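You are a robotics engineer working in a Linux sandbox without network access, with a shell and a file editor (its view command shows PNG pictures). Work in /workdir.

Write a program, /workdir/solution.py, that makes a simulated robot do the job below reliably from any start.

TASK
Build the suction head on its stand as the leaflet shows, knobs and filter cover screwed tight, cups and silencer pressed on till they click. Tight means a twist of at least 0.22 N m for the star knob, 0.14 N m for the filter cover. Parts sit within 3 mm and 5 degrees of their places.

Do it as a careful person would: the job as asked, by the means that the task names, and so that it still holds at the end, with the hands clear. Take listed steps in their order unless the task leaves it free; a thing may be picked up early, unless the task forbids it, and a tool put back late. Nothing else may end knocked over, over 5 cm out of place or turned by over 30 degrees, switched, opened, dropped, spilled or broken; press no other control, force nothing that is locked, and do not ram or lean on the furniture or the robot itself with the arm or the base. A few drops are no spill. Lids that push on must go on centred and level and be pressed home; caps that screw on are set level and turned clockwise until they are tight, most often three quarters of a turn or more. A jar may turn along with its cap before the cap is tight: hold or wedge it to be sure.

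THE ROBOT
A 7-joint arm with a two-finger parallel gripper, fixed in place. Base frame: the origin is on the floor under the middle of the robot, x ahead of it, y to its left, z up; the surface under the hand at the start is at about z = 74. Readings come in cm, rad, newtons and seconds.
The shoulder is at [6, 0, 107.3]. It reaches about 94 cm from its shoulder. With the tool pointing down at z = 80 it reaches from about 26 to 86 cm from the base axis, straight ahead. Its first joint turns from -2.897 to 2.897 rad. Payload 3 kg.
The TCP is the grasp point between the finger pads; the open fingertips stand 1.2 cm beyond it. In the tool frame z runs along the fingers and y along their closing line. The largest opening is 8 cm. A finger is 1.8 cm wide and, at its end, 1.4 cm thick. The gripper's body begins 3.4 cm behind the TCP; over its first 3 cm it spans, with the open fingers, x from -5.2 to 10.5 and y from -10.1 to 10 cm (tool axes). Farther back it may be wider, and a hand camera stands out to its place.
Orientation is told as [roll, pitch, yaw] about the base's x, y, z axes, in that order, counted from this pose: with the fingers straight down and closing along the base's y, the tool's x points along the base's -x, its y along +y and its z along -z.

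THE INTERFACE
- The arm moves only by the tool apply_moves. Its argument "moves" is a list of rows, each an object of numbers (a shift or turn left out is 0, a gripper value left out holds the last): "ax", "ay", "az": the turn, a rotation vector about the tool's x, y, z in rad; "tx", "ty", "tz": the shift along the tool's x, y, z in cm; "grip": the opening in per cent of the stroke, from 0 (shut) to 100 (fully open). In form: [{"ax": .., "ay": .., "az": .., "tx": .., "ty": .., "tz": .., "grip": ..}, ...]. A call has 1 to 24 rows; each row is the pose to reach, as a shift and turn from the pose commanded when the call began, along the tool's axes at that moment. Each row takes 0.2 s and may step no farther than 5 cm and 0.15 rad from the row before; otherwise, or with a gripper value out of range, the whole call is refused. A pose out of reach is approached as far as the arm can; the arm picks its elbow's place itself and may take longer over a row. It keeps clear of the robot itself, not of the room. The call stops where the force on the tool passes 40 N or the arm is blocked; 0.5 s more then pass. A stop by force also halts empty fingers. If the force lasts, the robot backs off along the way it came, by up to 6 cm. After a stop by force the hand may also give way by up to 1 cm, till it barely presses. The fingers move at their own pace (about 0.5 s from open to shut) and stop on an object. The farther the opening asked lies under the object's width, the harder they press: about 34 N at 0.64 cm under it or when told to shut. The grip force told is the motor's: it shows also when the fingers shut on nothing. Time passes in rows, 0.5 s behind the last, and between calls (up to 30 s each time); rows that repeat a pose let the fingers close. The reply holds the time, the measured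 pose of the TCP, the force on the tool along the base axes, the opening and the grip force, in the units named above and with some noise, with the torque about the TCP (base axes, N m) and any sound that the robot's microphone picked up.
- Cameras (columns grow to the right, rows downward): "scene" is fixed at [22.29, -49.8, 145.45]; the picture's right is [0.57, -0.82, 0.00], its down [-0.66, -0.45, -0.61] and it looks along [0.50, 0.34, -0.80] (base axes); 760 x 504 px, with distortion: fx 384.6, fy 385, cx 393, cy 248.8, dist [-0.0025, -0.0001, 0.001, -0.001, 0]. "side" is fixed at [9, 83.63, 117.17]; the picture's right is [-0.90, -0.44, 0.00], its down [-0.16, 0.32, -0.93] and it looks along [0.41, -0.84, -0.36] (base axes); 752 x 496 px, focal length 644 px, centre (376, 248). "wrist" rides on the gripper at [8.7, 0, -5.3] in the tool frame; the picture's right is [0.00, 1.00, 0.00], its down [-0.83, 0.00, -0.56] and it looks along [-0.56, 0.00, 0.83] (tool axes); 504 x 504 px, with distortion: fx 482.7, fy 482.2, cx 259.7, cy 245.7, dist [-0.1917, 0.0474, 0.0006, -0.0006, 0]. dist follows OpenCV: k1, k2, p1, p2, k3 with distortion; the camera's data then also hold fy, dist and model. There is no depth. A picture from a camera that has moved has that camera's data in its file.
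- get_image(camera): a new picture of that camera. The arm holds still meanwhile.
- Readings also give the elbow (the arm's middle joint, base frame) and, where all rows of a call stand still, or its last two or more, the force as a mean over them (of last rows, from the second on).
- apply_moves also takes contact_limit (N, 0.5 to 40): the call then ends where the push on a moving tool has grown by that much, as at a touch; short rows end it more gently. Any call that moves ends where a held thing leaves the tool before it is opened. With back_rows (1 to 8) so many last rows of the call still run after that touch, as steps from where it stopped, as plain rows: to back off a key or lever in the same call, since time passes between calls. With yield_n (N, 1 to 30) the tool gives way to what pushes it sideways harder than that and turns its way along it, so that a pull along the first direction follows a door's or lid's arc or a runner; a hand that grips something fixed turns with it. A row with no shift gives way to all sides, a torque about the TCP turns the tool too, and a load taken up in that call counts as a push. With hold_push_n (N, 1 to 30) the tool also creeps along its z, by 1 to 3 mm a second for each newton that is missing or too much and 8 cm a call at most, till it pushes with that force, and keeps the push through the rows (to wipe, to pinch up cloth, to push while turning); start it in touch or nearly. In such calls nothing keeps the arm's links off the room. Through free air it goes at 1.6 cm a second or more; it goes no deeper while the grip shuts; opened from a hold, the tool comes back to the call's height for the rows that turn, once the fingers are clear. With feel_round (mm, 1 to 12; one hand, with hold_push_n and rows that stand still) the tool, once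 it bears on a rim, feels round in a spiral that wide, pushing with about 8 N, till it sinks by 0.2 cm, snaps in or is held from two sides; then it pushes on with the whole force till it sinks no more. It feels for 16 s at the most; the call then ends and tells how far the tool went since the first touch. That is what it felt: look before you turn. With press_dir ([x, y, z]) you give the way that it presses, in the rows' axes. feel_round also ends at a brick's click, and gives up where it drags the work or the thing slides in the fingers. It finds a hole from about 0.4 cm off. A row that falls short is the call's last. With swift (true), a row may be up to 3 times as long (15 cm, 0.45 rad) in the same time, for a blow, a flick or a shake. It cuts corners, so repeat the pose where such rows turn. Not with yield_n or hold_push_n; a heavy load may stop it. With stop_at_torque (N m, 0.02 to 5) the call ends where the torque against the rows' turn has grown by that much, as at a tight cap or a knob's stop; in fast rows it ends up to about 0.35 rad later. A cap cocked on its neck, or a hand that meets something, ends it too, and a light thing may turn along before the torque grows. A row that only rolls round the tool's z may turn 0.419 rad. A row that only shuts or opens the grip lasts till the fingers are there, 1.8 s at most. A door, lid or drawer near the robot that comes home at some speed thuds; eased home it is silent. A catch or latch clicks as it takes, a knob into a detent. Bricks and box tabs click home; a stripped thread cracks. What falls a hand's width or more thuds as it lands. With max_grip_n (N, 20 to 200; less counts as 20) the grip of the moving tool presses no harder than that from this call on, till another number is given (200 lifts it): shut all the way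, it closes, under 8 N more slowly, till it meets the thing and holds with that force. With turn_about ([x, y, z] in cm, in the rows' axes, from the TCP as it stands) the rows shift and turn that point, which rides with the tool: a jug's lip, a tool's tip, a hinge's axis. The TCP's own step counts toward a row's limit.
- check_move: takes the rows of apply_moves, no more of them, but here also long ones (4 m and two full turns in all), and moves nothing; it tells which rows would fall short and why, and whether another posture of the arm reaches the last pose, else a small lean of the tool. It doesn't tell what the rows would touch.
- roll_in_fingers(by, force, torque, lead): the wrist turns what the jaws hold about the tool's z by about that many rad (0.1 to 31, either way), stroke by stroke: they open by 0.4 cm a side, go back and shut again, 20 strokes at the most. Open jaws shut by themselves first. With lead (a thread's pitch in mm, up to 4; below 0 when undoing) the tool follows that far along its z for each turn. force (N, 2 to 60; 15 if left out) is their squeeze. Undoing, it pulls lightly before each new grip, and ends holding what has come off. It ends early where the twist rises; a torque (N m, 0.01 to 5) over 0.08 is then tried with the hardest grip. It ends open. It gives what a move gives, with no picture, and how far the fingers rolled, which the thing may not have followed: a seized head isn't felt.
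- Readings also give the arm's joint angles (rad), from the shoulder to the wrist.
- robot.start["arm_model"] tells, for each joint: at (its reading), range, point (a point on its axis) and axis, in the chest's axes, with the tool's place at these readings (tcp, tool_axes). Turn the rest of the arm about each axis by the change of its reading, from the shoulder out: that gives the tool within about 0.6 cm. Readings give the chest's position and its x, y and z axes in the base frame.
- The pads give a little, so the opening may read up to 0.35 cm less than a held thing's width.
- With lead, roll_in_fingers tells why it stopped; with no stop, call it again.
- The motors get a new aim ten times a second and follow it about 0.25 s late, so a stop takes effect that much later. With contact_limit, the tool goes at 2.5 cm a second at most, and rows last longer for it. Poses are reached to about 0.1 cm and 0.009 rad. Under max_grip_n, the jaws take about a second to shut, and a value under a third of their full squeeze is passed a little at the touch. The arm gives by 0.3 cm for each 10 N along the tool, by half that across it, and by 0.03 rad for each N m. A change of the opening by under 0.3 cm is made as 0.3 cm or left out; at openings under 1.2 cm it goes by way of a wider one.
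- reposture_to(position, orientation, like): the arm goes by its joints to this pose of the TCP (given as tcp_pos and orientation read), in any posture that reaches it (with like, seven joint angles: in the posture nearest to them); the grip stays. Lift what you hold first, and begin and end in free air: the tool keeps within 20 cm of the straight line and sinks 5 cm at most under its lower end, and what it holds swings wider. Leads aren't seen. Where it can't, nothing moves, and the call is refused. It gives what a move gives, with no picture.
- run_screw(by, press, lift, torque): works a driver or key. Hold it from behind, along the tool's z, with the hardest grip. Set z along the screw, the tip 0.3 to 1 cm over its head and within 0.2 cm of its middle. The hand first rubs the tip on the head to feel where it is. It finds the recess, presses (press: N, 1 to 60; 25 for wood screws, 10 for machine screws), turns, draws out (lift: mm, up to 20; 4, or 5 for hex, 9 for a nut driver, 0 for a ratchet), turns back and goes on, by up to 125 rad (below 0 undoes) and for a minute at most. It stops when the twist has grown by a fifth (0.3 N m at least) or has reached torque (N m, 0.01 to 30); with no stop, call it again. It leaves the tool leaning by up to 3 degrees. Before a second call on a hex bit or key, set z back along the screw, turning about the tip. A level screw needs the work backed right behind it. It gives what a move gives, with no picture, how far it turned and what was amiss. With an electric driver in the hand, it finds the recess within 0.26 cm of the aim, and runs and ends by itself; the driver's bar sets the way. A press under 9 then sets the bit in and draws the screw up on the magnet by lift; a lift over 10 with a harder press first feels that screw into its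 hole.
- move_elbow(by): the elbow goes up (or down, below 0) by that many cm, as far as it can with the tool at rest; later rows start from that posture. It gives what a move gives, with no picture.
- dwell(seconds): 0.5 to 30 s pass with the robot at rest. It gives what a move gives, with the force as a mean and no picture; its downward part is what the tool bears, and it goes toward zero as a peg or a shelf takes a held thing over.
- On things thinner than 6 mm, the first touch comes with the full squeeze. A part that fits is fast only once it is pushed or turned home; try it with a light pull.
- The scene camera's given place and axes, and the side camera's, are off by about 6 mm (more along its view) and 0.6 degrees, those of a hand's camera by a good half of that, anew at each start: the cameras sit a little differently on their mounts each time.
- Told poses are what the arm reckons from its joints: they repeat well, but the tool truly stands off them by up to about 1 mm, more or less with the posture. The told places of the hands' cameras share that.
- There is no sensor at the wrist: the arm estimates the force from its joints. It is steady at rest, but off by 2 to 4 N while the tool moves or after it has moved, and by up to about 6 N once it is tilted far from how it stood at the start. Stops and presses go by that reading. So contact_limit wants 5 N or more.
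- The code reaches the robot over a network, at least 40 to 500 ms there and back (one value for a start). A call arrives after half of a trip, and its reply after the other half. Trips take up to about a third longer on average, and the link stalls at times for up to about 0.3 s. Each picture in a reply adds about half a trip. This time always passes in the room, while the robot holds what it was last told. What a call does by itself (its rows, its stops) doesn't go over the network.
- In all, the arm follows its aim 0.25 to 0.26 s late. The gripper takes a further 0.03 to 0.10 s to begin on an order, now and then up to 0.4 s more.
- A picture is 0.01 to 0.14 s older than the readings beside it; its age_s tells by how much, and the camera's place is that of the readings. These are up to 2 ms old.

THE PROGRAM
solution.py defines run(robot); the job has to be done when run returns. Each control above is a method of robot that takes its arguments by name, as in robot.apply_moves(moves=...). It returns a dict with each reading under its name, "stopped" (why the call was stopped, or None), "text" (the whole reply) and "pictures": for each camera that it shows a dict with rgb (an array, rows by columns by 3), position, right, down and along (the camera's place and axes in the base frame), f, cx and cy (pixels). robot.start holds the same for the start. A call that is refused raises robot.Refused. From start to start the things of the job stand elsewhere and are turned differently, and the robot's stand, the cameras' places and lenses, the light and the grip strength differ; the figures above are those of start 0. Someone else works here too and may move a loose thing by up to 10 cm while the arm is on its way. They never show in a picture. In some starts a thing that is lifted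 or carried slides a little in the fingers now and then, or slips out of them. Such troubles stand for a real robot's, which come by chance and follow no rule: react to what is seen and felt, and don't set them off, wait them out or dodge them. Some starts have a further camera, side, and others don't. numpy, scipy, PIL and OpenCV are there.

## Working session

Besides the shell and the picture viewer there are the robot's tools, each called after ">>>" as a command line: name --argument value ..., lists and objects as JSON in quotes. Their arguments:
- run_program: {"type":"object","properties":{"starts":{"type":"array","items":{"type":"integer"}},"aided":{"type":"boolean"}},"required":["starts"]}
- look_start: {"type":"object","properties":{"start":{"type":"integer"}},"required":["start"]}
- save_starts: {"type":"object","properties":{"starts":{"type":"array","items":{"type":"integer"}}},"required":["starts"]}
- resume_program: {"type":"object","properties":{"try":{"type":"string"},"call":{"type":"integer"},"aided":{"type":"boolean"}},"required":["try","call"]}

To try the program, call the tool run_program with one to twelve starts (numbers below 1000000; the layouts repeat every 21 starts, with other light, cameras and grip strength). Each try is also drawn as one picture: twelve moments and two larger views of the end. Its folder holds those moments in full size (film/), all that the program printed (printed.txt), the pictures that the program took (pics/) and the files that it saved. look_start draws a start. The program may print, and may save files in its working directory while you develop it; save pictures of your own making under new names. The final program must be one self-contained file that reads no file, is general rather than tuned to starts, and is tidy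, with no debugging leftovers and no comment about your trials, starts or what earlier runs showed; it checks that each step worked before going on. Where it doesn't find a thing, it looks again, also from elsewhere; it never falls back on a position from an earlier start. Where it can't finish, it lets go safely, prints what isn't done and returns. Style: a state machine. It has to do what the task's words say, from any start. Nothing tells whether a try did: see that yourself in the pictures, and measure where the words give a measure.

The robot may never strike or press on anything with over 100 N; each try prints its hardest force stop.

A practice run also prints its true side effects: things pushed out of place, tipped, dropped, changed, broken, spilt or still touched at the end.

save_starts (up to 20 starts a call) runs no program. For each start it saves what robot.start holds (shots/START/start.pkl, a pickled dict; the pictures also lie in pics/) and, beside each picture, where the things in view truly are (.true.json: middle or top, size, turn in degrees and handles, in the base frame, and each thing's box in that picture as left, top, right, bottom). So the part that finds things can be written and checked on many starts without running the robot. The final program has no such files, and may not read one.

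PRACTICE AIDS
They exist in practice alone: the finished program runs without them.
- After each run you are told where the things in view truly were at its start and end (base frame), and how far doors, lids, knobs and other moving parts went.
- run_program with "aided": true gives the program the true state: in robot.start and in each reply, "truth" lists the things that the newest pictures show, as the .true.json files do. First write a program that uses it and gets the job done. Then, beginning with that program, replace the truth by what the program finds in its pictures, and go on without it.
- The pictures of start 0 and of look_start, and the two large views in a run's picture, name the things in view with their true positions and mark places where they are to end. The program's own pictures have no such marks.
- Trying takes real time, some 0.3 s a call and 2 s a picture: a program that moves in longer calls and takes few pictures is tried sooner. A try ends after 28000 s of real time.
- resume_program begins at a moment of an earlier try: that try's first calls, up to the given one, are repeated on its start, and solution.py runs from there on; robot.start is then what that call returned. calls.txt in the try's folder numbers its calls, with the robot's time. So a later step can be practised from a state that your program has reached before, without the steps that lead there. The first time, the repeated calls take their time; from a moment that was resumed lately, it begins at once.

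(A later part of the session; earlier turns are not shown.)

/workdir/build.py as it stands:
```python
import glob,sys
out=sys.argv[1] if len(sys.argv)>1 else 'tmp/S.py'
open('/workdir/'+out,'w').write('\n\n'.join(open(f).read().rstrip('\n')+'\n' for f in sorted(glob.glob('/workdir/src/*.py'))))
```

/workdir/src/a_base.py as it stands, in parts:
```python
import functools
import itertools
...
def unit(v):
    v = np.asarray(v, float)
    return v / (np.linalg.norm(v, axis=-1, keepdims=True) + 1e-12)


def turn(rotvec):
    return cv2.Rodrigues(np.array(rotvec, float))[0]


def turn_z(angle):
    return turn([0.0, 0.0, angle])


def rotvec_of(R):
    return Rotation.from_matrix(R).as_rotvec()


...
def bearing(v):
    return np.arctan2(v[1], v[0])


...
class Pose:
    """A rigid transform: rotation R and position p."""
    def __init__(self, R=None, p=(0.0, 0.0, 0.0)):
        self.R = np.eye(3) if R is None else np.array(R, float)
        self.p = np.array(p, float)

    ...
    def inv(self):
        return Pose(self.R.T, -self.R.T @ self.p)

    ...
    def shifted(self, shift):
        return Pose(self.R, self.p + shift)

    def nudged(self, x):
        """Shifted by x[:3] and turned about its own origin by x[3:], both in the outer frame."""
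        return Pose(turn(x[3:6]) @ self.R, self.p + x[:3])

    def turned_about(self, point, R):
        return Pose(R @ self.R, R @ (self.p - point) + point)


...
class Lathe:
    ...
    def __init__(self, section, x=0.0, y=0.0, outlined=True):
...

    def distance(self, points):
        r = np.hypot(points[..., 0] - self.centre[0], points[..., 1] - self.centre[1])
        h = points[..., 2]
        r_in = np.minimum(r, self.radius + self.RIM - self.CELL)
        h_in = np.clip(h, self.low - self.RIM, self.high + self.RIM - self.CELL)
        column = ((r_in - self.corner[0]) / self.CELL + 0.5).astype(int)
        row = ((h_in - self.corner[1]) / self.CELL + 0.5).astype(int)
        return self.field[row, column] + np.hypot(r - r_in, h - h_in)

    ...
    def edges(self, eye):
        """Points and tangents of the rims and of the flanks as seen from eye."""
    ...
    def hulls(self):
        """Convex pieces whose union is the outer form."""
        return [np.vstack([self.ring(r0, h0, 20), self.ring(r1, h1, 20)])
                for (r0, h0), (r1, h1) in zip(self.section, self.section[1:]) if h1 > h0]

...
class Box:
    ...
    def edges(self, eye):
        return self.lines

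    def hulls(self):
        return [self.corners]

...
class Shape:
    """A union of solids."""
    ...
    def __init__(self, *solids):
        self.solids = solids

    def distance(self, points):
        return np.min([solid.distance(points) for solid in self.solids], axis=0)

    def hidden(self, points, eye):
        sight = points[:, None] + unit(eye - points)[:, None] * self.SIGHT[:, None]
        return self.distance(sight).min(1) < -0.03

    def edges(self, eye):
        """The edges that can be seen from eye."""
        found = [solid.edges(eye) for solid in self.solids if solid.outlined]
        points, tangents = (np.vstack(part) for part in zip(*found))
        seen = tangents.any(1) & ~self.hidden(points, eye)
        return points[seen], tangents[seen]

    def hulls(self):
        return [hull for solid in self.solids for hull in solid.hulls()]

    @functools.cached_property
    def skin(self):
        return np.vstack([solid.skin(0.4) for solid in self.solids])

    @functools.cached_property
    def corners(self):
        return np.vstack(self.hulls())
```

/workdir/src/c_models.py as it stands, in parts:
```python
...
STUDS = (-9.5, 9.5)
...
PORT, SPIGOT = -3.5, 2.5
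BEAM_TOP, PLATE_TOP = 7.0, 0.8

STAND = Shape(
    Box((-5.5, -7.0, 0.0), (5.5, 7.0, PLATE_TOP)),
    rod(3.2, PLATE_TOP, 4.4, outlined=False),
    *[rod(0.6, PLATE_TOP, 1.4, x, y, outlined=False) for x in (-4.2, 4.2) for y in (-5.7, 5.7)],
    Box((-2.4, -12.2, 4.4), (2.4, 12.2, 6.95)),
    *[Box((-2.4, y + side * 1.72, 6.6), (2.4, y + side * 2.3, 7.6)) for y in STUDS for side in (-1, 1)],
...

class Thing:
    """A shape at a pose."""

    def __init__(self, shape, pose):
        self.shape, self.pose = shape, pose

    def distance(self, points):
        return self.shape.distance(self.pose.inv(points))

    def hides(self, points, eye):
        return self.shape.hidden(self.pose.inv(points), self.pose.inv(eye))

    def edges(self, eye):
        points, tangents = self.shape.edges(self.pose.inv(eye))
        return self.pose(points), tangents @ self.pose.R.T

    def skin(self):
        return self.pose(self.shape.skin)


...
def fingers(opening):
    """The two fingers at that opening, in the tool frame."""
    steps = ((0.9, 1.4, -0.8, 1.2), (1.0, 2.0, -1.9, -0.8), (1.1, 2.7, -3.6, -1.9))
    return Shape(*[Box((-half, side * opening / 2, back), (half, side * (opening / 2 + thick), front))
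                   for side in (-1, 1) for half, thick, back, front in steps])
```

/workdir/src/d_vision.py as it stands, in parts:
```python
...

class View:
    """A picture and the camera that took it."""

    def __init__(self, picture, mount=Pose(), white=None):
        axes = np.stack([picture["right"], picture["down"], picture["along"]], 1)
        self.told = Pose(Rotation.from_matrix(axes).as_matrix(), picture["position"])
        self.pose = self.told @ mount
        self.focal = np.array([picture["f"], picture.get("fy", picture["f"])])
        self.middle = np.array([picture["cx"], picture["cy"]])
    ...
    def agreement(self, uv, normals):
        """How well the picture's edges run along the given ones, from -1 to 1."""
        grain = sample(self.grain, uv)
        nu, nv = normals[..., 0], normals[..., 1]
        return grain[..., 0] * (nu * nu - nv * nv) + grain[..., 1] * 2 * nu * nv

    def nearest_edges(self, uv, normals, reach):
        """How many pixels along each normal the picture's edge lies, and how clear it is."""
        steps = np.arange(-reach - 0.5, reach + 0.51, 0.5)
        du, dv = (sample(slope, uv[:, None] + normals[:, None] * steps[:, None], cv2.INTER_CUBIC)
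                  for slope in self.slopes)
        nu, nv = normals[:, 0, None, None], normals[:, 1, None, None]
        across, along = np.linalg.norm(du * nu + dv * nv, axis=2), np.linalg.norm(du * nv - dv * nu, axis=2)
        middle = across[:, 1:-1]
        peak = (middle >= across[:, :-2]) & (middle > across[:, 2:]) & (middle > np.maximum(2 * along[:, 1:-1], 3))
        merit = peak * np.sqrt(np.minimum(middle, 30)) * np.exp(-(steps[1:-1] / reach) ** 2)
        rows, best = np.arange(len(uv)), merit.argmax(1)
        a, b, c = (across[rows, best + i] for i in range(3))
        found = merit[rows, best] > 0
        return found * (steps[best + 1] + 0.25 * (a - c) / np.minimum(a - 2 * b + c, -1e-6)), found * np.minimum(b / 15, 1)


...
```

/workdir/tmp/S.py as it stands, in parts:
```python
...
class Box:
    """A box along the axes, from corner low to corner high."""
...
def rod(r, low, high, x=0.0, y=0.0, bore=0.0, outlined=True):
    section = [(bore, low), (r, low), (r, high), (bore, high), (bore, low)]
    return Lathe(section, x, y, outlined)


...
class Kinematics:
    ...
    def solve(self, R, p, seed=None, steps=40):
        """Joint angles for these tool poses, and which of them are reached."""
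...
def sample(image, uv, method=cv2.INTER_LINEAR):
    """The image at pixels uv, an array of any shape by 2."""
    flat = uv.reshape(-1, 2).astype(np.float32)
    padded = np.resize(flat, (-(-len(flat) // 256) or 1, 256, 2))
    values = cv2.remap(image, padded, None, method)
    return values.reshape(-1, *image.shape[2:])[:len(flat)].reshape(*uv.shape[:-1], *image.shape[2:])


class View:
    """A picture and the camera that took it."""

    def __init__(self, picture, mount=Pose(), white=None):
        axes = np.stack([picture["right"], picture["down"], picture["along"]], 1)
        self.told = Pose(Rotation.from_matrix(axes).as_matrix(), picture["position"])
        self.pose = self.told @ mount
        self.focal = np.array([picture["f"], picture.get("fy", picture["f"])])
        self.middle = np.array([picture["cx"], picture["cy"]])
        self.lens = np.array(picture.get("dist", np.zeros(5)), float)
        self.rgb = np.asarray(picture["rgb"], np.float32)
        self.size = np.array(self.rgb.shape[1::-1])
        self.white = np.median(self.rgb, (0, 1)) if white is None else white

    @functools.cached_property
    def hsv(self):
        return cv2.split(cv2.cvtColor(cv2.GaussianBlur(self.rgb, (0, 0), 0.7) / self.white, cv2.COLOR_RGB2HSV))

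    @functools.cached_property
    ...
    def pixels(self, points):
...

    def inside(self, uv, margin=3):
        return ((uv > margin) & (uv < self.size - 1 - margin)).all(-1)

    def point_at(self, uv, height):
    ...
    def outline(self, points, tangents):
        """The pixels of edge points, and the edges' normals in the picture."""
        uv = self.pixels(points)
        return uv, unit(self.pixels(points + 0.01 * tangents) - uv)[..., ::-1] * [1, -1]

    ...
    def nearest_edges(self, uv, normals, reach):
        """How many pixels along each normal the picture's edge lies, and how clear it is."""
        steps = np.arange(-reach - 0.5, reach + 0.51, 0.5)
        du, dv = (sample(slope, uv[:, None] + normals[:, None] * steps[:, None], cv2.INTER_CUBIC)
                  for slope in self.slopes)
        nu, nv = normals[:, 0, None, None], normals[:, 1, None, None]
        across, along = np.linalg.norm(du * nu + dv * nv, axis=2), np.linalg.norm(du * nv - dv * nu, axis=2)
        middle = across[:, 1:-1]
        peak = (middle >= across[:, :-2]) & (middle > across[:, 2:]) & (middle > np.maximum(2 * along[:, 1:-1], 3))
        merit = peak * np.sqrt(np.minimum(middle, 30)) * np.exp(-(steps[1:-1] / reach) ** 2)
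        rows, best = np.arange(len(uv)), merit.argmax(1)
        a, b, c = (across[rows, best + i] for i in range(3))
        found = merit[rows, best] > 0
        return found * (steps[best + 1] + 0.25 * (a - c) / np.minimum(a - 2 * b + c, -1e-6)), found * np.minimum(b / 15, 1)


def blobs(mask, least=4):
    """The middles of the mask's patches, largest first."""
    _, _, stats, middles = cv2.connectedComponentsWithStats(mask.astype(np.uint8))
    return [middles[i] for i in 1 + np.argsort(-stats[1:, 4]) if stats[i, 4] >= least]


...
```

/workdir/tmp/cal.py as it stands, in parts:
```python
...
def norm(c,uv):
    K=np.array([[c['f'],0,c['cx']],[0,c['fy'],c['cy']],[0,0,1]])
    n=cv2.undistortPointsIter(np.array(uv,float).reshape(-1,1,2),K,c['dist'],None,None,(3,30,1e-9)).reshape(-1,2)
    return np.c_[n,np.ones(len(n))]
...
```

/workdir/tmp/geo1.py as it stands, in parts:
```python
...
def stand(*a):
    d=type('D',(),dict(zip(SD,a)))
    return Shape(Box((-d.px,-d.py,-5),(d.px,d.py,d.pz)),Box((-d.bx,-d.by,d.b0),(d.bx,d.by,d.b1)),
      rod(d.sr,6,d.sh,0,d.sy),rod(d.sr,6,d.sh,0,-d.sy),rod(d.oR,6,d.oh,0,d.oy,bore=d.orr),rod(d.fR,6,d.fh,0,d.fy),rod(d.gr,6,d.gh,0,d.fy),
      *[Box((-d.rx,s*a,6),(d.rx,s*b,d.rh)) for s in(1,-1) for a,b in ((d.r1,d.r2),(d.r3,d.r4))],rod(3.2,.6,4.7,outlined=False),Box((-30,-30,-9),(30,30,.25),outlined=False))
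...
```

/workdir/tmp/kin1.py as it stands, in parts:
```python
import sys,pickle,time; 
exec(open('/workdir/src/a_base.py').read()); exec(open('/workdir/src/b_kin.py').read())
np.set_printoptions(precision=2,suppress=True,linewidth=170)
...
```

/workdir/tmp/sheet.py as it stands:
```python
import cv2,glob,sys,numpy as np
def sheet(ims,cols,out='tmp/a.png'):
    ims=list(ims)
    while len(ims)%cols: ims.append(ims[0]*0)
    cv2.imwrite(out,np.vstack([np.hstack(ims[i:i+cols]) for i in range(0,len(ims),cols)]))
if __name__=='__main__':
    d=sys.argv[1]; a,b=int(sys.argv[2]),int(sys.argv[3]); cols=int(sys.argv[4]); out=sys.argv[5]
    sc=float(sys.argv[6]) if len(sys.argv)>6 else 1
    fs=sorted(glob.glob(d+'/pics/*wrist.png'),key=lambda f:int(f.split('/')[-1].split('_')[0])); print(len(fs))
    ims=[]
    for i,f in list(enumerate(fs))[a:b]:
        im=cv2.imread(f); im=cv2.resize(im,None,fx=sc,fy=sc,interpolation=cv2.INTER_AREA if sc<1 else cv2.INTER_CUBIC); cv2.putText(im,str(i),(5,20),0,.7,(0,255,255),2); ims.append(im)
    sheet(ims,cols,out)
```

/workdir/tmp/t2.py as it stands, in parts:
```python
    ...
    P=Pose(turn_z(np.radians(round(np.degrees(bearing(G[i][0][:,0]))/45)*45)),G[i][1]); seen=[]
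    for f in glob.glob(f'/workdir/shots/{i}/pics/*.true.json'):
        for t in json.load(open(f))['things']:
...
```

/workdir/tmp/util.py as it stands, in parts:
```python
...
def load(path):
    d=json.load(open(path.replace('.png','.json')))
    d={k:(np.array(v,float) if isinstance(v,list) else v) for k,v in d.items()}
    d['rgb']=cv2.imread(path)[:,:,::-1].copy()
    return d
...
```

View /workdir/tmp/a.png

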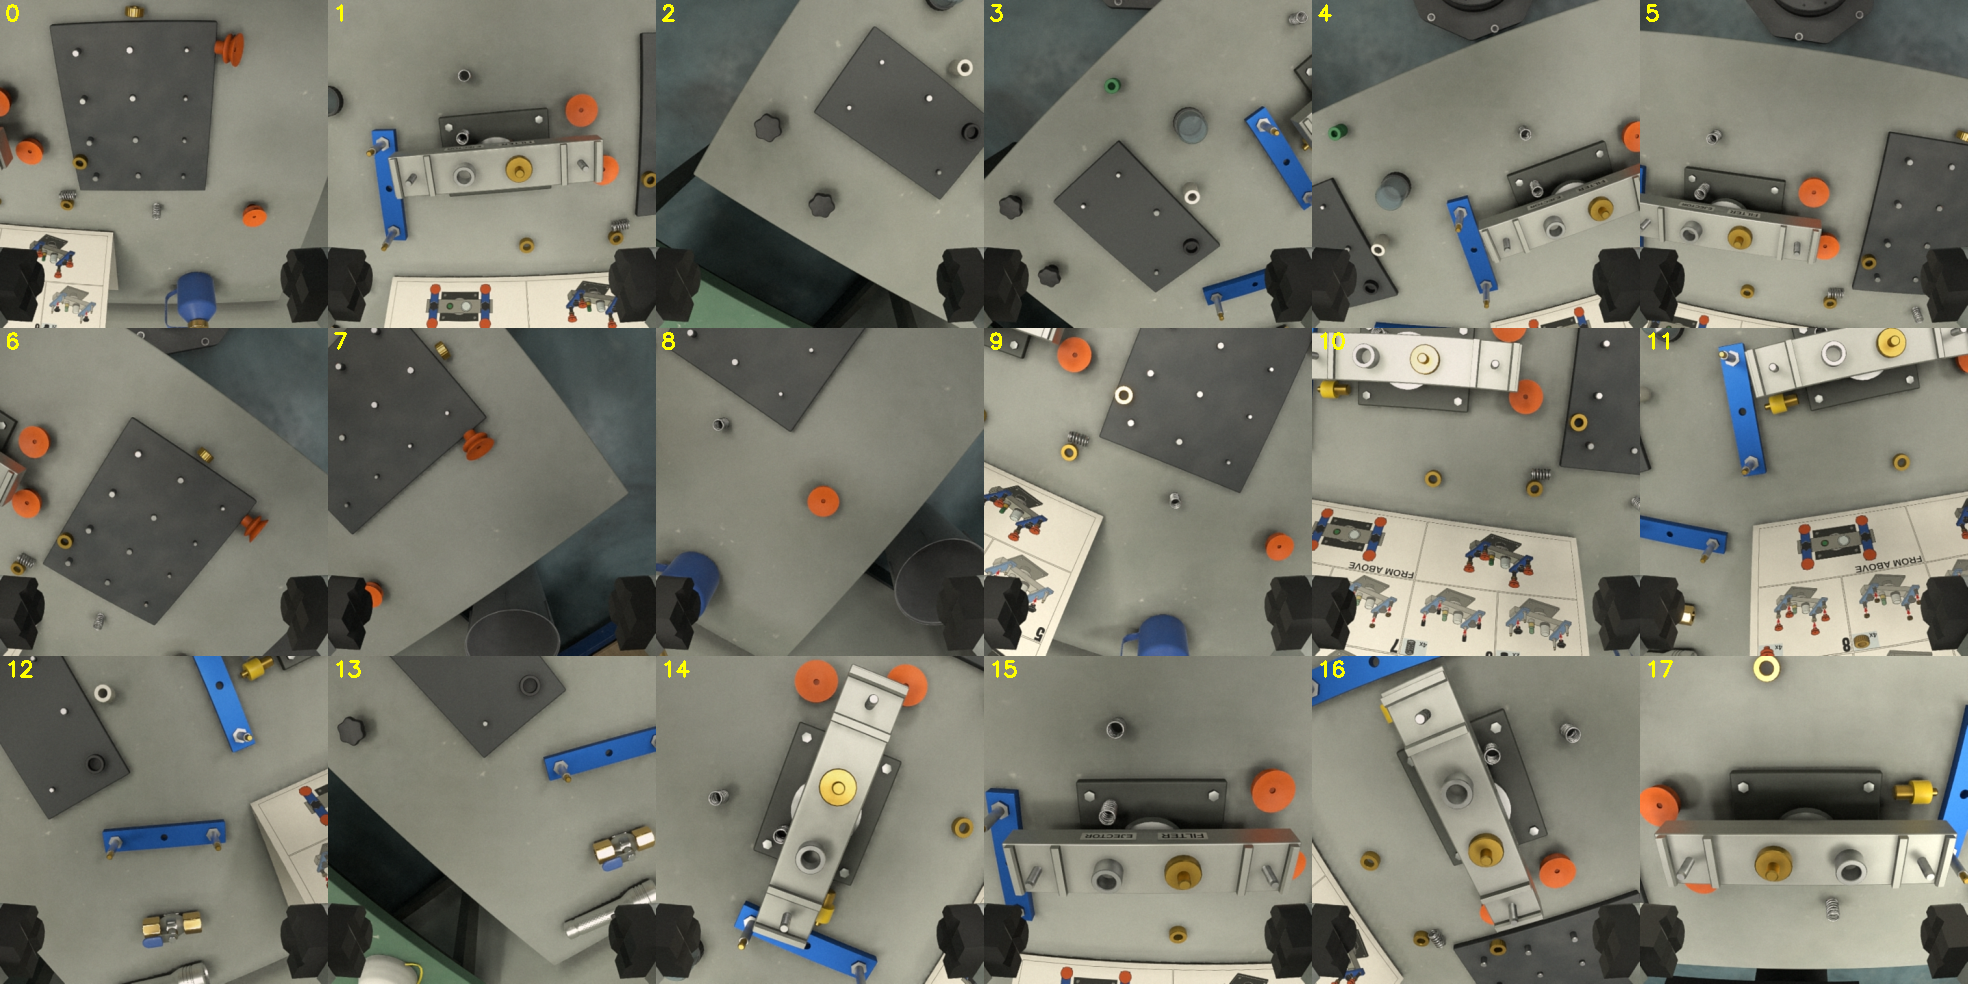

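```bash
cd /workdir; python3 - <<'E'
s=open('src/d_vision.py').read()
s=s.replace('''    def __init__(self, picture, mount=Pose(), white=None):''','''    def __init__(self, picture, mount=Pose(), white=None, hand=None):''')
s=s.replace('''        self.white = np.median(self.rgb, (0, 1)) if white is None else white
''','''        self.white = np.median(self.rgb, (0, 1)) if white is None else white
        self.open = np.ones(self.rgb.shape[:2], np.uint8)
        for hull in hand.shape.hulls() if hand else []:
            cv2.fillConvexPoly(self.open, cv2.convexHull(self.pixels(hand.pose(hull)).astype(np.int32)), 0)
        self.open = cv2.erode(self.open, np.ones((7, 7)), borderValue=0)
''')
s=s.replace('''    def inside(self, uv, margin=3):
        return ((uv > margin) & (uv < self.size - 1 - margin)).all(-1)
''','''    def shows(self, points, blockers=()):
        """Which points are in the picture, and behind neither the fingers nor the blockers."""
        seen = sample(self.open, self.pixels(points), cv2.INTER_NEAREST) > 0
        for blocker in blockers:
            if seen.any():
                seen[seen] = ~blocker.hides(points[seen], self.pose.p)
        return seen
''')
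s=s.replace('''def blobs(mask''','''    def edge_gaps(self, thing, reach, blockers=()):
        """A thing's edge points; per point the picture's edge in pixels from it, its weight, and pixels per cm moved."""
        points, tangents = thing.edges(self.pose.p)
        seen = self.shows(points, blockers)
        points, (uv, normals) = points[seen], self.outline(points[seen], tangents[seen])
        gaps, clear = self.nearest_edges(uv, normals, reach)
        weights = clear / (1 + (4 * gaps / reach) ** 2)
        rates = ((self.pixels(points[:, None] + 0.01 * np.eye(3)) - uv[:, None]) * normals[:, None]).sum(2) / 0.01
        return points, gaps, weights / (1 + weights.sum() / 60), rates


def fit(thing, views, spread, reaches, blockers=(), axes=np.eye(3)):
    """The thing moved onto its edges in the views; spread is how far it may be off, in cm and rad along axes."""
    basis = np.kron(np.eye(2), axes)
    stiffness = basis @ np.diag(1 / np.square(spread)) @ basis.T
    middle = thing.pose(thing.shape.middle)
    x, moved = np.zeros(6), thing
    for reach in reaches:
        H, g = stiffness.copy(), -stiffness @ x
        for view in views:
            points, gaps, weights, rates = view.edge_gaps(moved, reach, blockers)
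            J = np.hstack([rates, np.cross(points - middle - x[:3], rates)])
            H += J.T @ (weights[:, None] * J)
            g += J.T @ (weights * gaps)
        x += np.linalg.solve(H, g)
        moved = thing.at(thing.pose.turned_about(middle, turn(x[3:])).shifted(x[:3]))
    return moved


def calibrate(stand, views):
    """The stand, and the wrist camera's offset from its told place, that fit the stand's edges in all views."""
    stiffness = np.diag(1 / np.square([2.0, 2.0, 1.0, 1e-4, 1e-4, 0.1] + [0.3] * 3 + [0.006] * 3))
    x, moved = np.zeros(12), stand
    for reach in (12, 9, 7, 5, 4, 3, 3, 2, 2, 1.5):
        H, g = stiffness.copy(), -stiffness @ x
        for view in views:
            points, gaps, weights, rates = view.edge_gaps(moved, reach)
            own = rates @ view.pose.R
            J = np.hstack([rates, np.cross(points - moved.pose.p, rates), -own, -np.cross(view.pose.inv(points), own)])
            H += J.T @ (weights[:, None] * J)
            g += J.T @ (weights * gaps)
        x += np.linalg.solve(H, g)
        moved, mount = stand.at(stand.pose.nudged(x[:6])), Pose().nudged(x[6:])
        for view in views:
            view.pose = view.told @ mount
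    return moved, mount


def blobs(mask''')
s=s.replace("np.minimum(b / 15, 1)\n\n\n    def edge_gaps","np.minimum(b / 15, 1)\n\n    def edge_gaps")
open('src/d_vision.py','w').write(s)
s=open('src/c_models.py').read()
s=s.replace('''    def distance(self, points):
        return self.shape.distance(self.pose.inv(points))
''','''    def at(self, pose):
        moved = copy.copy(self)
        moved.pose = pose
        return moved

    def distance(self, points):
        return self.shape.distance(self.pose.inv(points))
''')
open('src/c_models.py','w').write(s)
s=open('src/a_base.py').read()
s=s.replace('import functools','import copy\nimport functools')
s=s.replace('''        self.solids = solids

    def distance''','''        self.solids = solids
        self.corners = np.vstack(self.hulls())
        self.middle = (self.corners.min(0) + self.corners.max(0)) / 2
        self.radius = np.linalg.norm(self.corners - self.middle, axis=1).max()

    def distance''')
s=s.replace('''

    @functools.cached_property
    def corners(self):
        return np.vstack(self.hulls())''','')
s=s.replace('''        sight = points[:, None] + unit(eye - points)[:, None] * self.SIGHT[:, None]
        return self.distance(sight).min(1) < -0.03
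''','''        ways = unit(eye - points)
        passing = np.linalg.norm(np.cross(self.middle - points, ways), axis=1) < self.radius
        if passing.any():
            sight = points[passing, None] + ways[passing, None] * self.SIGHT[:, None]
            passing[passing] = self.distance(sight).min(1) < -0.03
        return passing
''')
open('src/a_base.py','w').write(s)
E
python3 build.py; cd tmp; cat > D.py <<'E'
from S import *
import pickle,time,json,glob
from sheet import sheet
np.set_printoptions(precision=2,suppress=True,linewidth=170)
def raw(i): return pickle.load(open(f'/workdir/data/{i}.pkl','rb'))
def truth(i):
    T=[]
    for f in glob.glob(f'/workdir/shots/{i}/pics/*.true.json'):
        for t in json.load(open(f))['things']:
            if t['centre'] not in [u['centre'] for u in T]: T.append(t)
    return T
def data(i,white=None):
    d=raw(i); c=pickle.load(open('/workdir/data/cal.pkl','rb'))[i]
    vs=[View(e[0],Pose(*c['mount']),c['white'],Thing(fingers(8.0),Pose(e[1],e[2]))) for e in d['rec']]
    return vs,Thing(STAND,Pose(*c['stand']))
def overlay(v,things,z=2,crop=None,centre=None,col=(255,0,255)):
    im=cv2.resize(((v.rgb[:,:,::-1]/255.)**.75*255).astype(np.uint8),None,fx=z,fy=z,interpolation=cv2.INTER_CUBIC)
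    for t in things:
        pts,_=t.edges(v.pose.p); uv=v.pixels(pts[v.shows(pts)])
        for u in uv: cv2.circle(im,tuple(np.round(((u+.5)*z-.5)*8).astype(int)),6,col,-1,cv2.LINE_AA,3)
    if crop:
        c=(v.pixels(things[0].pose(things[0].shape.middle) if centre is None else centre)+.5)*z
        im=cv2.getRectSubPix(im,(crop,crop),tuple(c))
    return im
E
cat > t5.py <<'E'
from D import *
C={}
for i in range(1,22):
    d=raw(i); t=time.time()
    vs=[View(e[0],hand=Thing(fingers(8.0),Pose(e[1],e[2]))) for e in d['rec']]
    st=Thing(STAND,Pose(*d['stand'])); near=[v for v in vs if v.shows(st.pose([[0,0,7]]))[0]]
    st,m=calibrate(st,near)
    res=[np.median(abs(v.edge_gaps(st,3)[1])) for v in near]
    offs=np.array([fit(st,[v],[.1,.1,.02,1e-4,1e-4,1e-4],[2,2]).pose.p-st.pose.p for v in near[-5:]])
    ring=st.pose([[x,y,0] for x in np.arange(-16,17,1.) for y in np.arange(-20,21,1.) if abs(x)>7])
    W=np.array([np.median(sample(v.rgb,v.pixels(ring[v.shows(ring)])),0) for v in near])
    C[i]=dict(stand=(st.pose.R,st.pose.p),mount=(m.R,m.p),white=np.median(W,0).astype(np.float32))
    print(i,len(near),st.pose.p,'%.2f'%np.degrees(bearing(st.pose.R[:,0])),m.p,rotvec_of(m.R)*1000,'res %.2f'%max(res),'off',abs(offs).max(0)[:2],C[i]['white'],W[:,1].min(),W[:,1].max(),'%.1fs'%(time.time()-t))
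pickle.dump(C,open('/workdir/data/cal.pkl','wb'))
E
python3 t5.py
```

```text
1 10 [46.18 40.04 74.68] 44.77 [ 0.4   0.71 -1.14] [13.3  -3.33  1.43] res 0.95 off [0.03 0.03] [119.61 125.03 118.87] 112.85156 141.28906 4.9s
2 10 [46.15 40.   74.6 ] 44.80 [ 0.27  0.57 -0.5 ] [12.77 -0.22  3.93] res 1.24 off [0.04 0.02] [133.43 141.5  135.96] 127.5 152.21875 4.7s
3 10 [42.18 43.87 74.  ] 45.00 [-0.22 -0.01 -0.16] [-7.28  3.47 -5.01] res 1.11 off [0.02 0.04] [140.69 139.02 127.3 ] 125.73633 164.375 4.6s
4 10 [45.92 40.38 74.2 ] 45.08 [ 0.07 -0.01  0.22] [-2.75 -2.97  4.13] res 0.46 off [0.03 0.  ] [138.54 141.91 134.71] 136.0957 159.34375 4.7s
5 10 [38.9  47.36 73.98] 44.98 [ 0.13 -0.12  0.2 ] [-4.55 -1.85 -3.76] res 0.43 off [0.01 0.01] [131.55 136.14 131.77] 127.29492 146.5957 4.6s
6 10 [49.58 43.87 74.13] 45.09 [-0.33 -0.09 -0.32] [2.73 0.36 2.96] res 0.67 off [0.03 0.03] [135.8  143.89 141.51] 131.8877 161.58984 4.6s
7 10 [56.04 11.03 73.97] 0.05 [ 0.07  0.14 -0.55] [-1.21  3.   -2.54] res 0.49 off [0.   0.01] [135.73 136.85 127.96] 119.0625 150.69922 4.6s
8 10 [49.46 43.77 74.09] 44.98 [ 0.08 -0.06 -0.43] [-2.24  1.29 -3.58] res 0.48 off [0.02 0.02] [135.06 141.01 133.67] 132.25 146.54785 4.7s
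9 10 [33.88 51.2  74.04] 89.93 [-0.13 -0.07  0.5 ] [-1.76 -2.65 -1.73] res 0.82 off [0.03 0.01] [141.54 135.65 124.79] 127.248535 143.97705 4.6s
10 10 [66.02  6.05 74.17] 0.06 [-0.11  0.15 -0.62] [-5.23  4.21 11.46] res 0.66 off [0.03 0.03] [123.41 118.92 109.65] 114.03418 129.77734 4.7s
11 10 [53.01 26.17 74.  ] 44.96 [-0.16  0.11 -0.5 ] [7.23 2.91 1.29] res 0.71 off [0.03 0.01] [124.94 130.22 119.13] 123.60156 143.85938 4.7s
12 10 [60.58 16.14 74.02] 0.17 [ 0.03 -0.3   0.18] [-11.22  -2.5   -1.89] res 1.25 off [0.04 0.03] [152.88 155.36 149.97] 134.13672 164.83936 4.6s
13 10 [46.23 11.21 74.24] 0.13 [-0.04  0.3  -0.07] [12.27  0.21  2.17] res 0.79 off [0.03 0.03] [146.12 152.35 140.54] 131.93066 160.375 4.5s
14 10 [45.85 20.97 74.06] -0.05 [ 0.08 -0.33  0.  ] [-4.12 -0.4  -9.97] res 0.58 off [0.01 0.02] [114.22 125.06 128.97] 110.59131 137.34375 4.5s
15 10 [46.   40.32 74.13] 45.00 [-0.17 -0.11 -0.45] [-4.3  -0.33  1.79] res 0.58 off [0.02 0.02] [128.54 131.16 125.67] 113.305664 145.10156 4.5s
16 10 [49.4  36.3  73.79] 45.00 [-0.01 -0.44  0.48] [-14.93  -0.39  -3.52] res 0.85 off [0.03 0.02] [172.52 181.14 173.37] 168.20801 209.11914 4.5s
17 10 [46.02 31.04 74.09] -0.01 [ 0.04  0.18 -0.91] [ 2.18 -3.26  4.87] res 0.59 off [0.05 0.02] [126.33 129.3  120.86] 116.953125 159.52832 4.4s
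18 10 [60.1  26.12 73.94] 44.96 [-0.17 -0.09  0.71] [4.93 3.33 1.25] res 0.62 off [0.01 0.01] [135.27 141.31 134.76] 122.00244 156.14648 4.4s
19 10 [42.46 43.86 73.94] 45.01 [-0.04 -0.4  -0.71] [-4.53  0.53 -6.67] res 0.47 off [0.01 0.01] [122.13 124.59 115.77] 106.5 145.26123 4.4s
20 10 [50.9  -3.98 73.9 ] -0.04 [0.13 0.04 0.6 ] [-5.18 -0.16  4.65] res 1.17 off [0.04 0.03] [145.07 144.55 130.34] 132.46875 171.875 4.5s
21 10 [50.76 -3.51 73.94] 0.55 [0.02 0.06 0.49] [-1.21 -7.36 -7.86] res 0.77 off [0.04 0.03] [138.56 136.44 124.19] 130.4248 150.09473 4.4s
```

```bash
cd /workdir; python3 - <<'E'
s=open('src/d_vision.py').read()
s=s.replace('''        gaps, clear = self.nearest_edges(uv, normals, reach)
        weights = clear / (1 + (4 * gaps / reach) ** 2)
''','''        shift, near = (self.best_shift(uv, normals, reach), 4) if reach > 6 else (np.zeros(2), reach)
        gaps, clear = self.nearest_edges(uv + shift, normals, near)
        weights = clear / (1 + (4 * gaps / near) ** 2)
''')
s=s.replace("return points, gaps, weights / (1","return points, gaps + normals @ shift, weights / (1")
s=s.replace('''    def nearest_edges(''','''    def best_shift(self, uv, normals, reach):
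        """The shift in pixels, within reach, that lays these edges on the picture's."""
        shifts = lattice(reach, 1.5)
        few = slice(None, None, len(uv) // 200 + 1)
        return shifts[self.agreement(uv[few] + shifts[:, None], normals[few]).sum(1).argmax()]

    def nearest_edges(''')
s=s.replace('''class View:''','''def lattice(reach, step):
    """Offsets in a plane within reach of the origin, the nearest first."""
    ticks = np.arange(-int(reach / step), int(reach / step) + 1) * step
    offsets = np.stack(np.meshgrid(ticks, ticks), -1).reshape(-1, 2)
    lengths = np.linalg.norm(offsets, axis=1)
    return offsets[np.argsort(lengths, kind="stable")[:(lengths <= reach).sum()]]


class View:''')
s=s.replace("[0.3] * 3 + [0.006] * 3","[0.3, 0.3, 0.6] + [0.007] * 3").replace("(12, 9, 7, 5, 4, 3, 3, 2, 2, 1.5)","(40, 24, 16, 10, 8, 4, 3, 3, 2, 2, 1.5)")
open('src/d_vision.py','w').write(s)
s=open('src/a_base.py').read()
s=s.replace('''        """The edges that can be seen from eye."""
        found =''','''        """The edges that can be seen from eye, which is rounded so that they can be kept for the next time."""
        R = turn_z(bearing(eye)) if self.round else np.eye(3)
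        eye = (eye - self.middle) @ R
        step = 2.0 ** np.floor(np.log2(np.linalg.norm(eye) / 20))
        points, tangents = self.edges_from(*(np.round(eye / step) * step + self.middle))
        return points @ R.T, tangents @ R.T

    @functools.lru_cache(4000)
    def edges_from(self, *eye):
        eye = np.array(eye)
        found =''')
s=s.replace('''        self.corners = np.vstack(self.hulls())
        self.middle''','''        self.round = all(isinstance(solid, Lathe) and not solid.centre.any() for solid in solids)
        self.corners = np.vstack(self.hulls())
        self.middle''')
open('src/a_base.py','w').write(s)
E
python3 build.py; cd tmp; python3 t5.py
```

```text
1 10 [46.   40.27 74.04] 44.96 [ 0.57  0.02 -0.49] [-0.25 -0.67 -1.29] res 0.64 off [0.01 0.01] [119.62 124.4  118.68] 112.16211 141.45703 1.3s
2 10 [46.   40.21 74.13] 44.97 [ 0.36 -0.04  0.03] [0.14 3.61 1.49] res 0.60 off [0.02 0.02] [133.37 141.43 135.97] 127.84375 151.625 0.8s
3 10 [42.36 43.89 74.  ] 45.12 [-0.27  0.4  -0.11] [-0.04  1.41 -4.62] res 0.52 off [0.01 0.02] [140.71 139.17 127.6 ] 125.51221 164.33984 0.8s
4 10 [45.92 40.38 74.2 ] 45.08 [ 0.07 -0.01  0.22] [-2.78 -2.98  4.16] res 0.46 off [0.03 0.01] [138.54 141.9  134.71] 136.09766 159.3125 0.8s
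5 10 [38.9  47.36 73.97] 44.99 [ 0.13 -0.12  0.2 ] [-4.55 -1.87 -3.85] res 0.42 off [0.01 0.01] [131.55 136.13 131.78] 127.29492 146.5957 0.9s
6 10 [49.57 43.85 74.04] 45.01 [-0.38 -0.03 -0.26] [5.59 1.35 3.  ] res 0.52 off [0.01 0.01] [135.79 144.09 141.56] 131.57031 161.57812 0.9s
7 10 [56.03 11.03 73.96] 0.04 [ 0.07  0.15 -0.55] [-0.96  3.07 -2.51] res 0.47 off [0.   0.01] [135.7  136.92 127.86] 119.07617 150.68848 0.9s
8 10 [49.46 43.77 74.09] 44.98 [ 0.08 -0.06 -0.43] [-2.24  1.36 -3.59] res 0.47 off [0.02 0.02] [135.05 141.01 133.67] 132.23926 146.55078 0.6s
9 10 [34.01 50.94 74.1 ] 89.97 [-0.35 -0.17  0.64] [-0.25 -3.6  -0.5 ] res 0.53 off [0.02 0.02] [142.39 136.73 125.57] 127.635254 143.71875 1.2s
10 10 [66.03  6.06 74.01] 0.09 [-0.12  0.22 -0.49] [-2.66  4.42 11.99] res 0.66 off [0.01 0.02] [123.39 118.66 109.69] 114.30176 130.42578 0.9s
11 10 [53.   26.17 73.94] 44.97 [-0.16  0.14 -0.45] [8.44 3.03 1.09] res 0.64 off [0.01 0.01] [124.65 129.95 119.17] 123.68652 143.90625 1.1s
12 10 [61.04 16.09 74.  ] 0.06 [-0.15  0.24  0.43] [-7.75 -2.11 -2.36] res 0.72 off [0.01 0.03] [152.67 155.01 149.99] 134.53125 164.6875 0.8s
13 10 [46.02 11.06 73.86] -0.05 [-0.15 -0.54  0.53] [0.19 1.24 7.04] res 0.52 off [0.01 0.03] [145.94 152.49 140.15] 133.33594 160.1543 0.8s
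14 10 [45.85 20.97 74.06] -0.03 [ 0.08 -0.33  0.  ] [ -4.16  -0.38 -10.22] res 0.59 off [0.01 0.02] [114.19 125.06 128.98] 110.60156 137.35352 0.8s
15 10 [46.   40.32 74.13] 45.00 [-0.17 -0.12 -0.46] [-4.39 -0.39  1.74] res 0.58 off [0.02 0.02] [128.54 131.07 125.73] 113.34375 145.11328 0.6s
16 10 [49.47 36.72 74.07] 44.99 [0.18 0.12 0.36] [-10.42   0.77  -3.67] res 0.58 off [0.04 0.02] [172.45 181.01 173.11] 168.37012 208.83594 0.7s
17 10 [46.02 31.04 74.02] -0.02 [ 0.04  0.2  -0.85] [ 3.24 -3.38  4.85] res 0.58 off [0.01 0.01] [126.24 129.24 120.87] 116.875 159.66602 1.0s
18 10 [60.1  26.11 74.04] 44.94 [-0.16 -0.12  0.64] [3.42 3.01 1.41] res 0.62 off [0.02 0.03] [135.17 141.39 134.73] 121.93213 156.35938 0.8s
19 10 [42.45 43.86 73.95] 45.01 [-0.04 -0.4  -0.72] [-4.58  0.56 -6.74] res 0.47 off [0.01 0.01] [122.15 124.49 115.78] 106.53125 145.29443 0.7s
20 10 [51.   -3.94 73.99] -0.01 [0.28 0.12 0.57] [-6.13 -2.98  4.27] res 0.42 off [0.01 0.01] [144.88 144.3  130.31] 132.40625 171.47168 0.6s
21 10 [51.02 -3.97 74.03] 0.14 [-0.51  0.26  0.47] [-3.98 -5.11 -2.19] res 0.43 off [0.01 0.01] [138.94 136.52 124.17] 130.3125 150.94531 0.7s
```

```bash
cd /workdir; python3 - <<'E'
s=open('src/c_models.py').read()
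a=s.index('BEAM_TOP, PLATE_TOP'); b=s.index('class Thing')
s=s[:a]+'''BEAM_TOP = 7.0

PLATE = Box((-5.5, -7.0, 0.0), (5.5, 7.0, 1.0))
STAND = Shape(
    PLATE,
    rod(2.6, 0.9, 4.0, outlined=False),
    rod(3.2, 3.7, 4.6, outlined=False),
    *[rod(0.62, 0.9, 1.55, x, y, outlined=False) for x in (-4.2, 4.2) for y in (-5.7, 5.7)],
    Box((-2.4, -12.2, 4.5), (2.4, 12.2, BEAM_TOP)),
    *[Box((-2.4, y + side * 1.72, 6.6), (2.4, y + side * 2.3, 7.67)) for y in STUDS for side in (-1, 1)],
    *[rod(0.4, 6.6, 9.32, 0.0, y) for y in STUDS],
    rod(1.2, 6.6, 8.67, 0.0, PORT, bore=0.78),
    rod(1.5, 6.6, 7.79, 0.0, SPIGOT),
    rod(0.5, 7.4, 9.1, 0.0, SPIGOT))


'''+s[b:]
open('src/c_models.py','w').write(s)
E
python3 build.py; cd tmp; python3 t5.py | cut -c1-100; cat > t6.py <<'E'
from D import *
ims=[]
for i,k in ((20,14),(20,16),(11,16),(3,14),(16,14),(19,16)):
    vs,st=data(i); ims.append(overlay(vs[k],[st],2.2,640))
sheet(ims,3,'a.png')
E
python3 t6.py
```

```text
1 10 [46.   40.27 73.97] 44.95 [ 0.58  0.01 -0.5 ] [-0.71 -1.07 -1.4 ] res 0.49 off [0.01 0.01] [119
2 10 [46.   40.21 74.01] 44.97 [ 0.37 -0.04  0.07] [0.32 3.5  1.46] res 0.54 off [0.01 0.02] [133.61
3 10 [42.36 43.89 73.94] 45.12 [-0.27  0.38 -0.13] [-0.68  1.49 -4.53] res 0.47 off [0.01 0.02] [140
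4 10 [45.92 40.37 74.1 ] 45.08 [ 0.08 -0.02  0.24] [-2.95 -3.31  4.14] res 0.51 off [0.02 0.01] [138
5 10 [38.9  47.36 73.92] 44.98 [ 0.13 -0.13  0.17] [-5.01 -1.8  -3.82] res 0.41 off [0.02 0.01] [131
6 10 [49.57 43.84 73.97] 45.02 [-0.37 -0.05 -0.27] [4.86 1.23 2.96] res 0.42 off [0.01 0.01] [135.67
7 10 [56.03 11.03 73.9 ] 0.04 [ 0.07  0.14 -0.57] [-1.23  3.13 -2.48] res 0.43 off [0.01 0.01] [135.
8 10 [49.46 43.77 73.99] 44.98 [ 0.08 -0.07 -0.41] [-2.39  1.4  -3.46] res 0.41 off [0.01 0.01] [135
9 10 [34.01 50.94 74.  ] 89.98 [-0.35 -0.17  0.65] [-0.36 -3.6  -0.49] res 0.48 off [0.02 0.02] [142
10 10 [66.03  6.05 73.96] 0.09 [-0.12  0.21 -0.52] [-3.06  4.3  11.89] res 0.67 off [0.01 0.02] [122
11 10 [53.   26.17 73.86] 44.96 [-0.15  0.13 -0.46] [8.05 2.78 1.23] res 0.50 off [0.01 0.01] [124.8
12 10 [61.03 16.09 73.94] 0.06 [-0.15  0.23  0.41] [-8.31 -2.11 -2.38] res 0.64 off [0.01 0.03] [152
13 10 [46.02 11.05 73.8 ] -0.04 [-0.14 -0.56  0.51] [-0.46  0.94  6.65] res 0.61 off [0.01 0.02] [14
14 10 [45.85 20.97 73.97] -0.04 [ 0.08 -0.34  0.01] [ -4.62  -0.41 -10.35] res 0.59 off [0.02 0.02] 
15 10 [45.99 40.32 74.02] 44.99 [-0.17 -0.11 -0.43] [-3.88 -0.55  1.69] res 0.50 off [0.01 0.01] [12
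16 10 [49.47 36.71 73.92] 44.99 [0.2  0.12 0.41] [-10.08   0.13  -3.85] res 0.71 off [0.02 0.03] [17
17 10 [46.01 31.04 73.94] -0.02 [ 0.04  0.2  -0.86] [ 3.38 -3.31  4.79] res 0.46 off [0.01 0.01] [12
18 10 [60.1  26.12 73.86] 44.95 [-0.16 -0.1   0.71] [4.47 2.97 1.27] res 0.62 off [0.01 0.01] [135.3
19 10 [42.45 43.86 73.9 ] 45.01 [-0.04 -0.41 -0.75] [-5.07  0.53 -6.7 ] res 0.47 off [0.01 0.01] [12
20 10 [51.   -3.94 73.91] -0.02 [0.29 0.12 0.56] [-6.28 -3.24  4.24] res 0.43 off [0.02 0.01] [144.9
21 10 [51.02 -3.97 73.96] 0.14 [-0.51  0.25  0.46] [-4.37 -5.11 -2.15] res 0.43 off [0.01 0.01] [139
```

View /workdir/tmp/a.png

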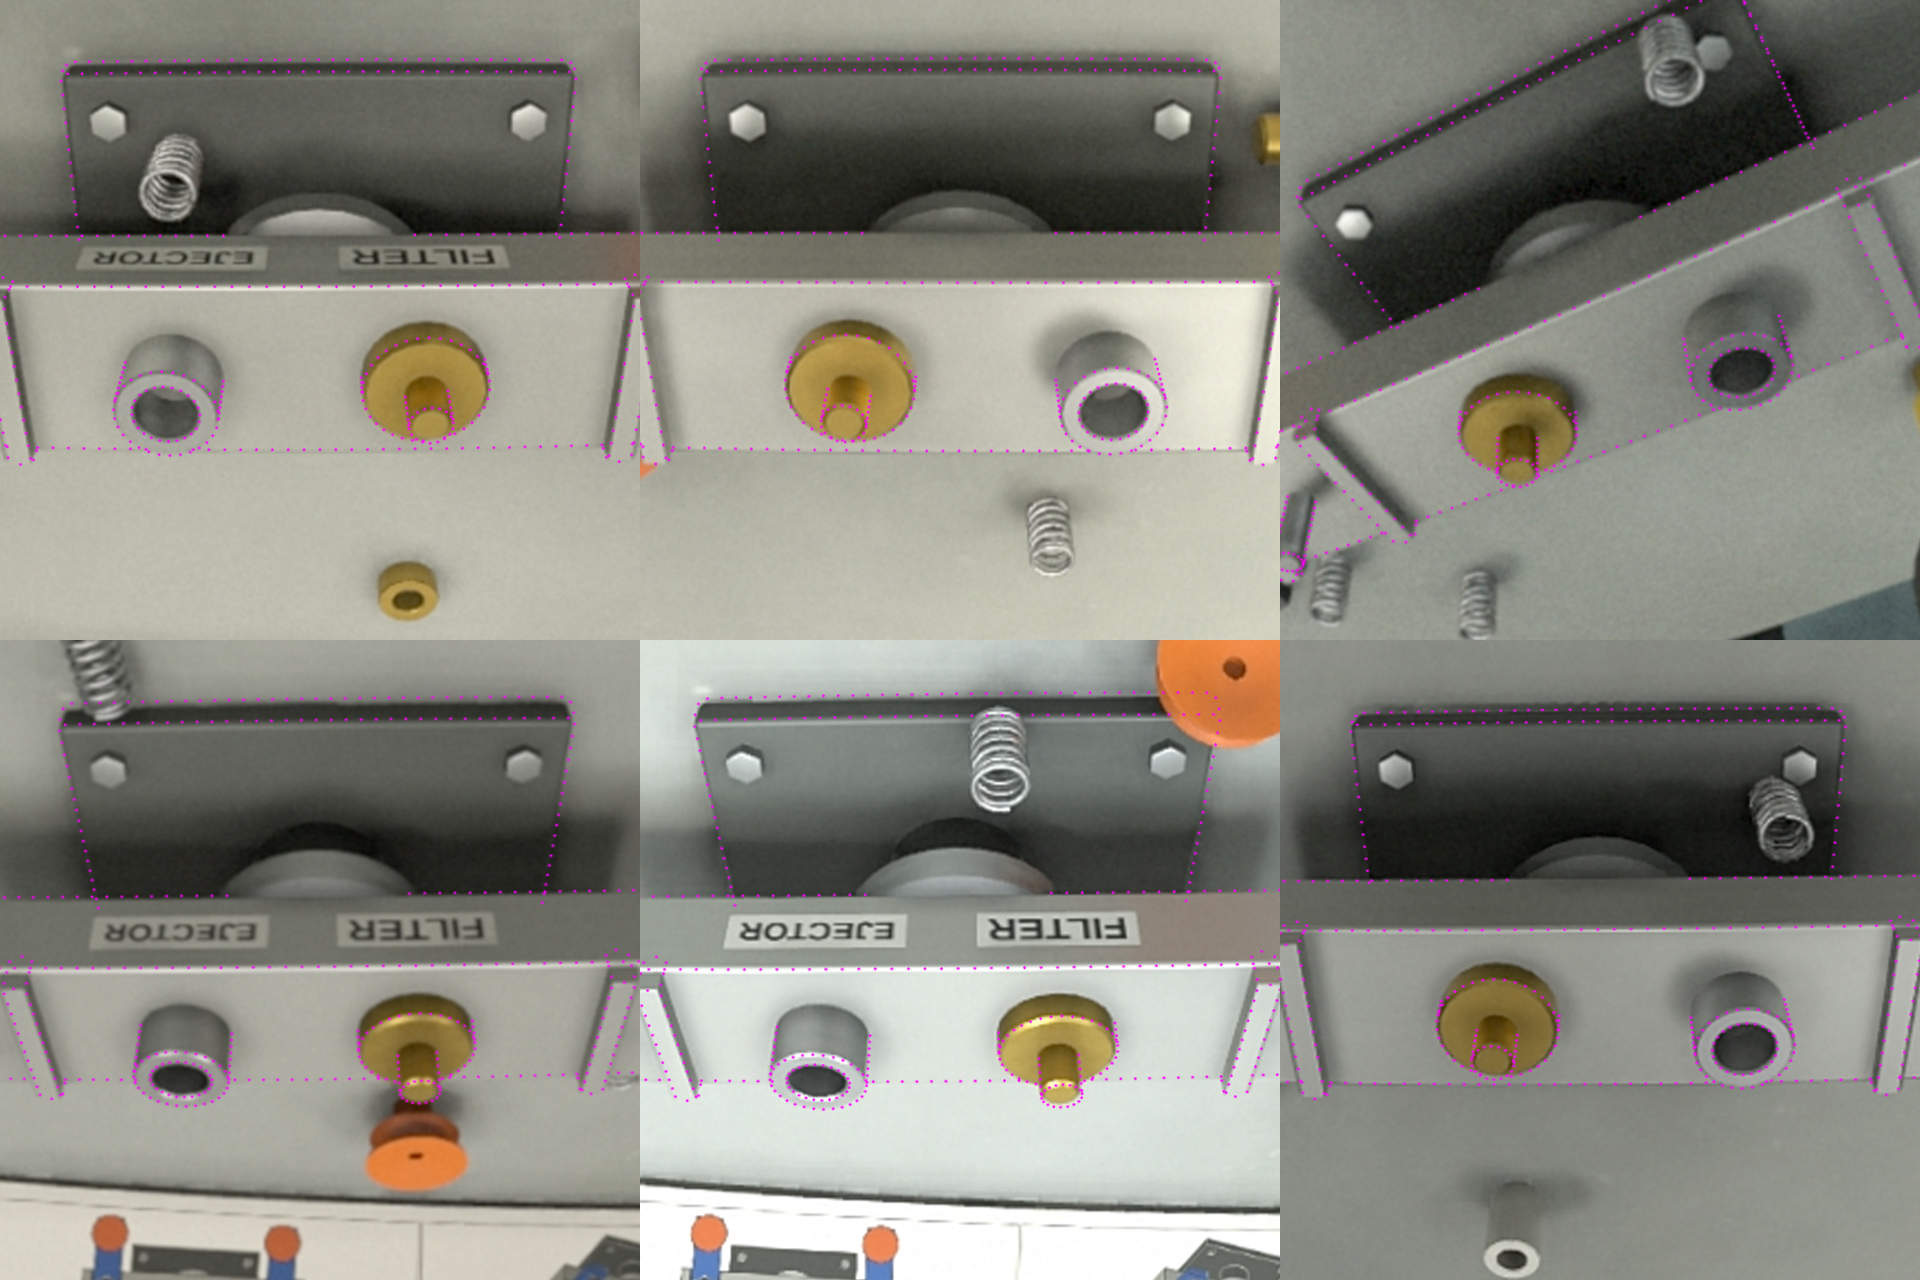

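```bash
cd /workdir/tmp; cat > t7.py <<'E'
from D import *
import warnings; warnings.simplefilter('ignore')
def ortho(vs,st,h,c=.2):
    X,Y=np.meshgrid(np.arange(45,-28,-c),np.arange(66,-66,-c),indexing='ij'); P=st.pose(np.stack([X,Y,X*0+h],-1))
    L=[]
    for v in vs:
        im=sample(v.rgb/v.white,v.pixels(P)); im[~v.shows(P)]=np.nan; L.append(im)
    return np.nan_to_num(np.nanmedian(L,0))
if __name__=='__main__':
    sheet([np.clip(ortho(*data(i),1.0)[:,:,::-1]*150,0,255).astype(np.uint8) for i in (20,16,11,10,14,8,19,18,9)],3,'a.png')
E
time python3 t7.py
```

```text
real	0m8.306s
user	0m7.723s
sys	0m1.124s
```

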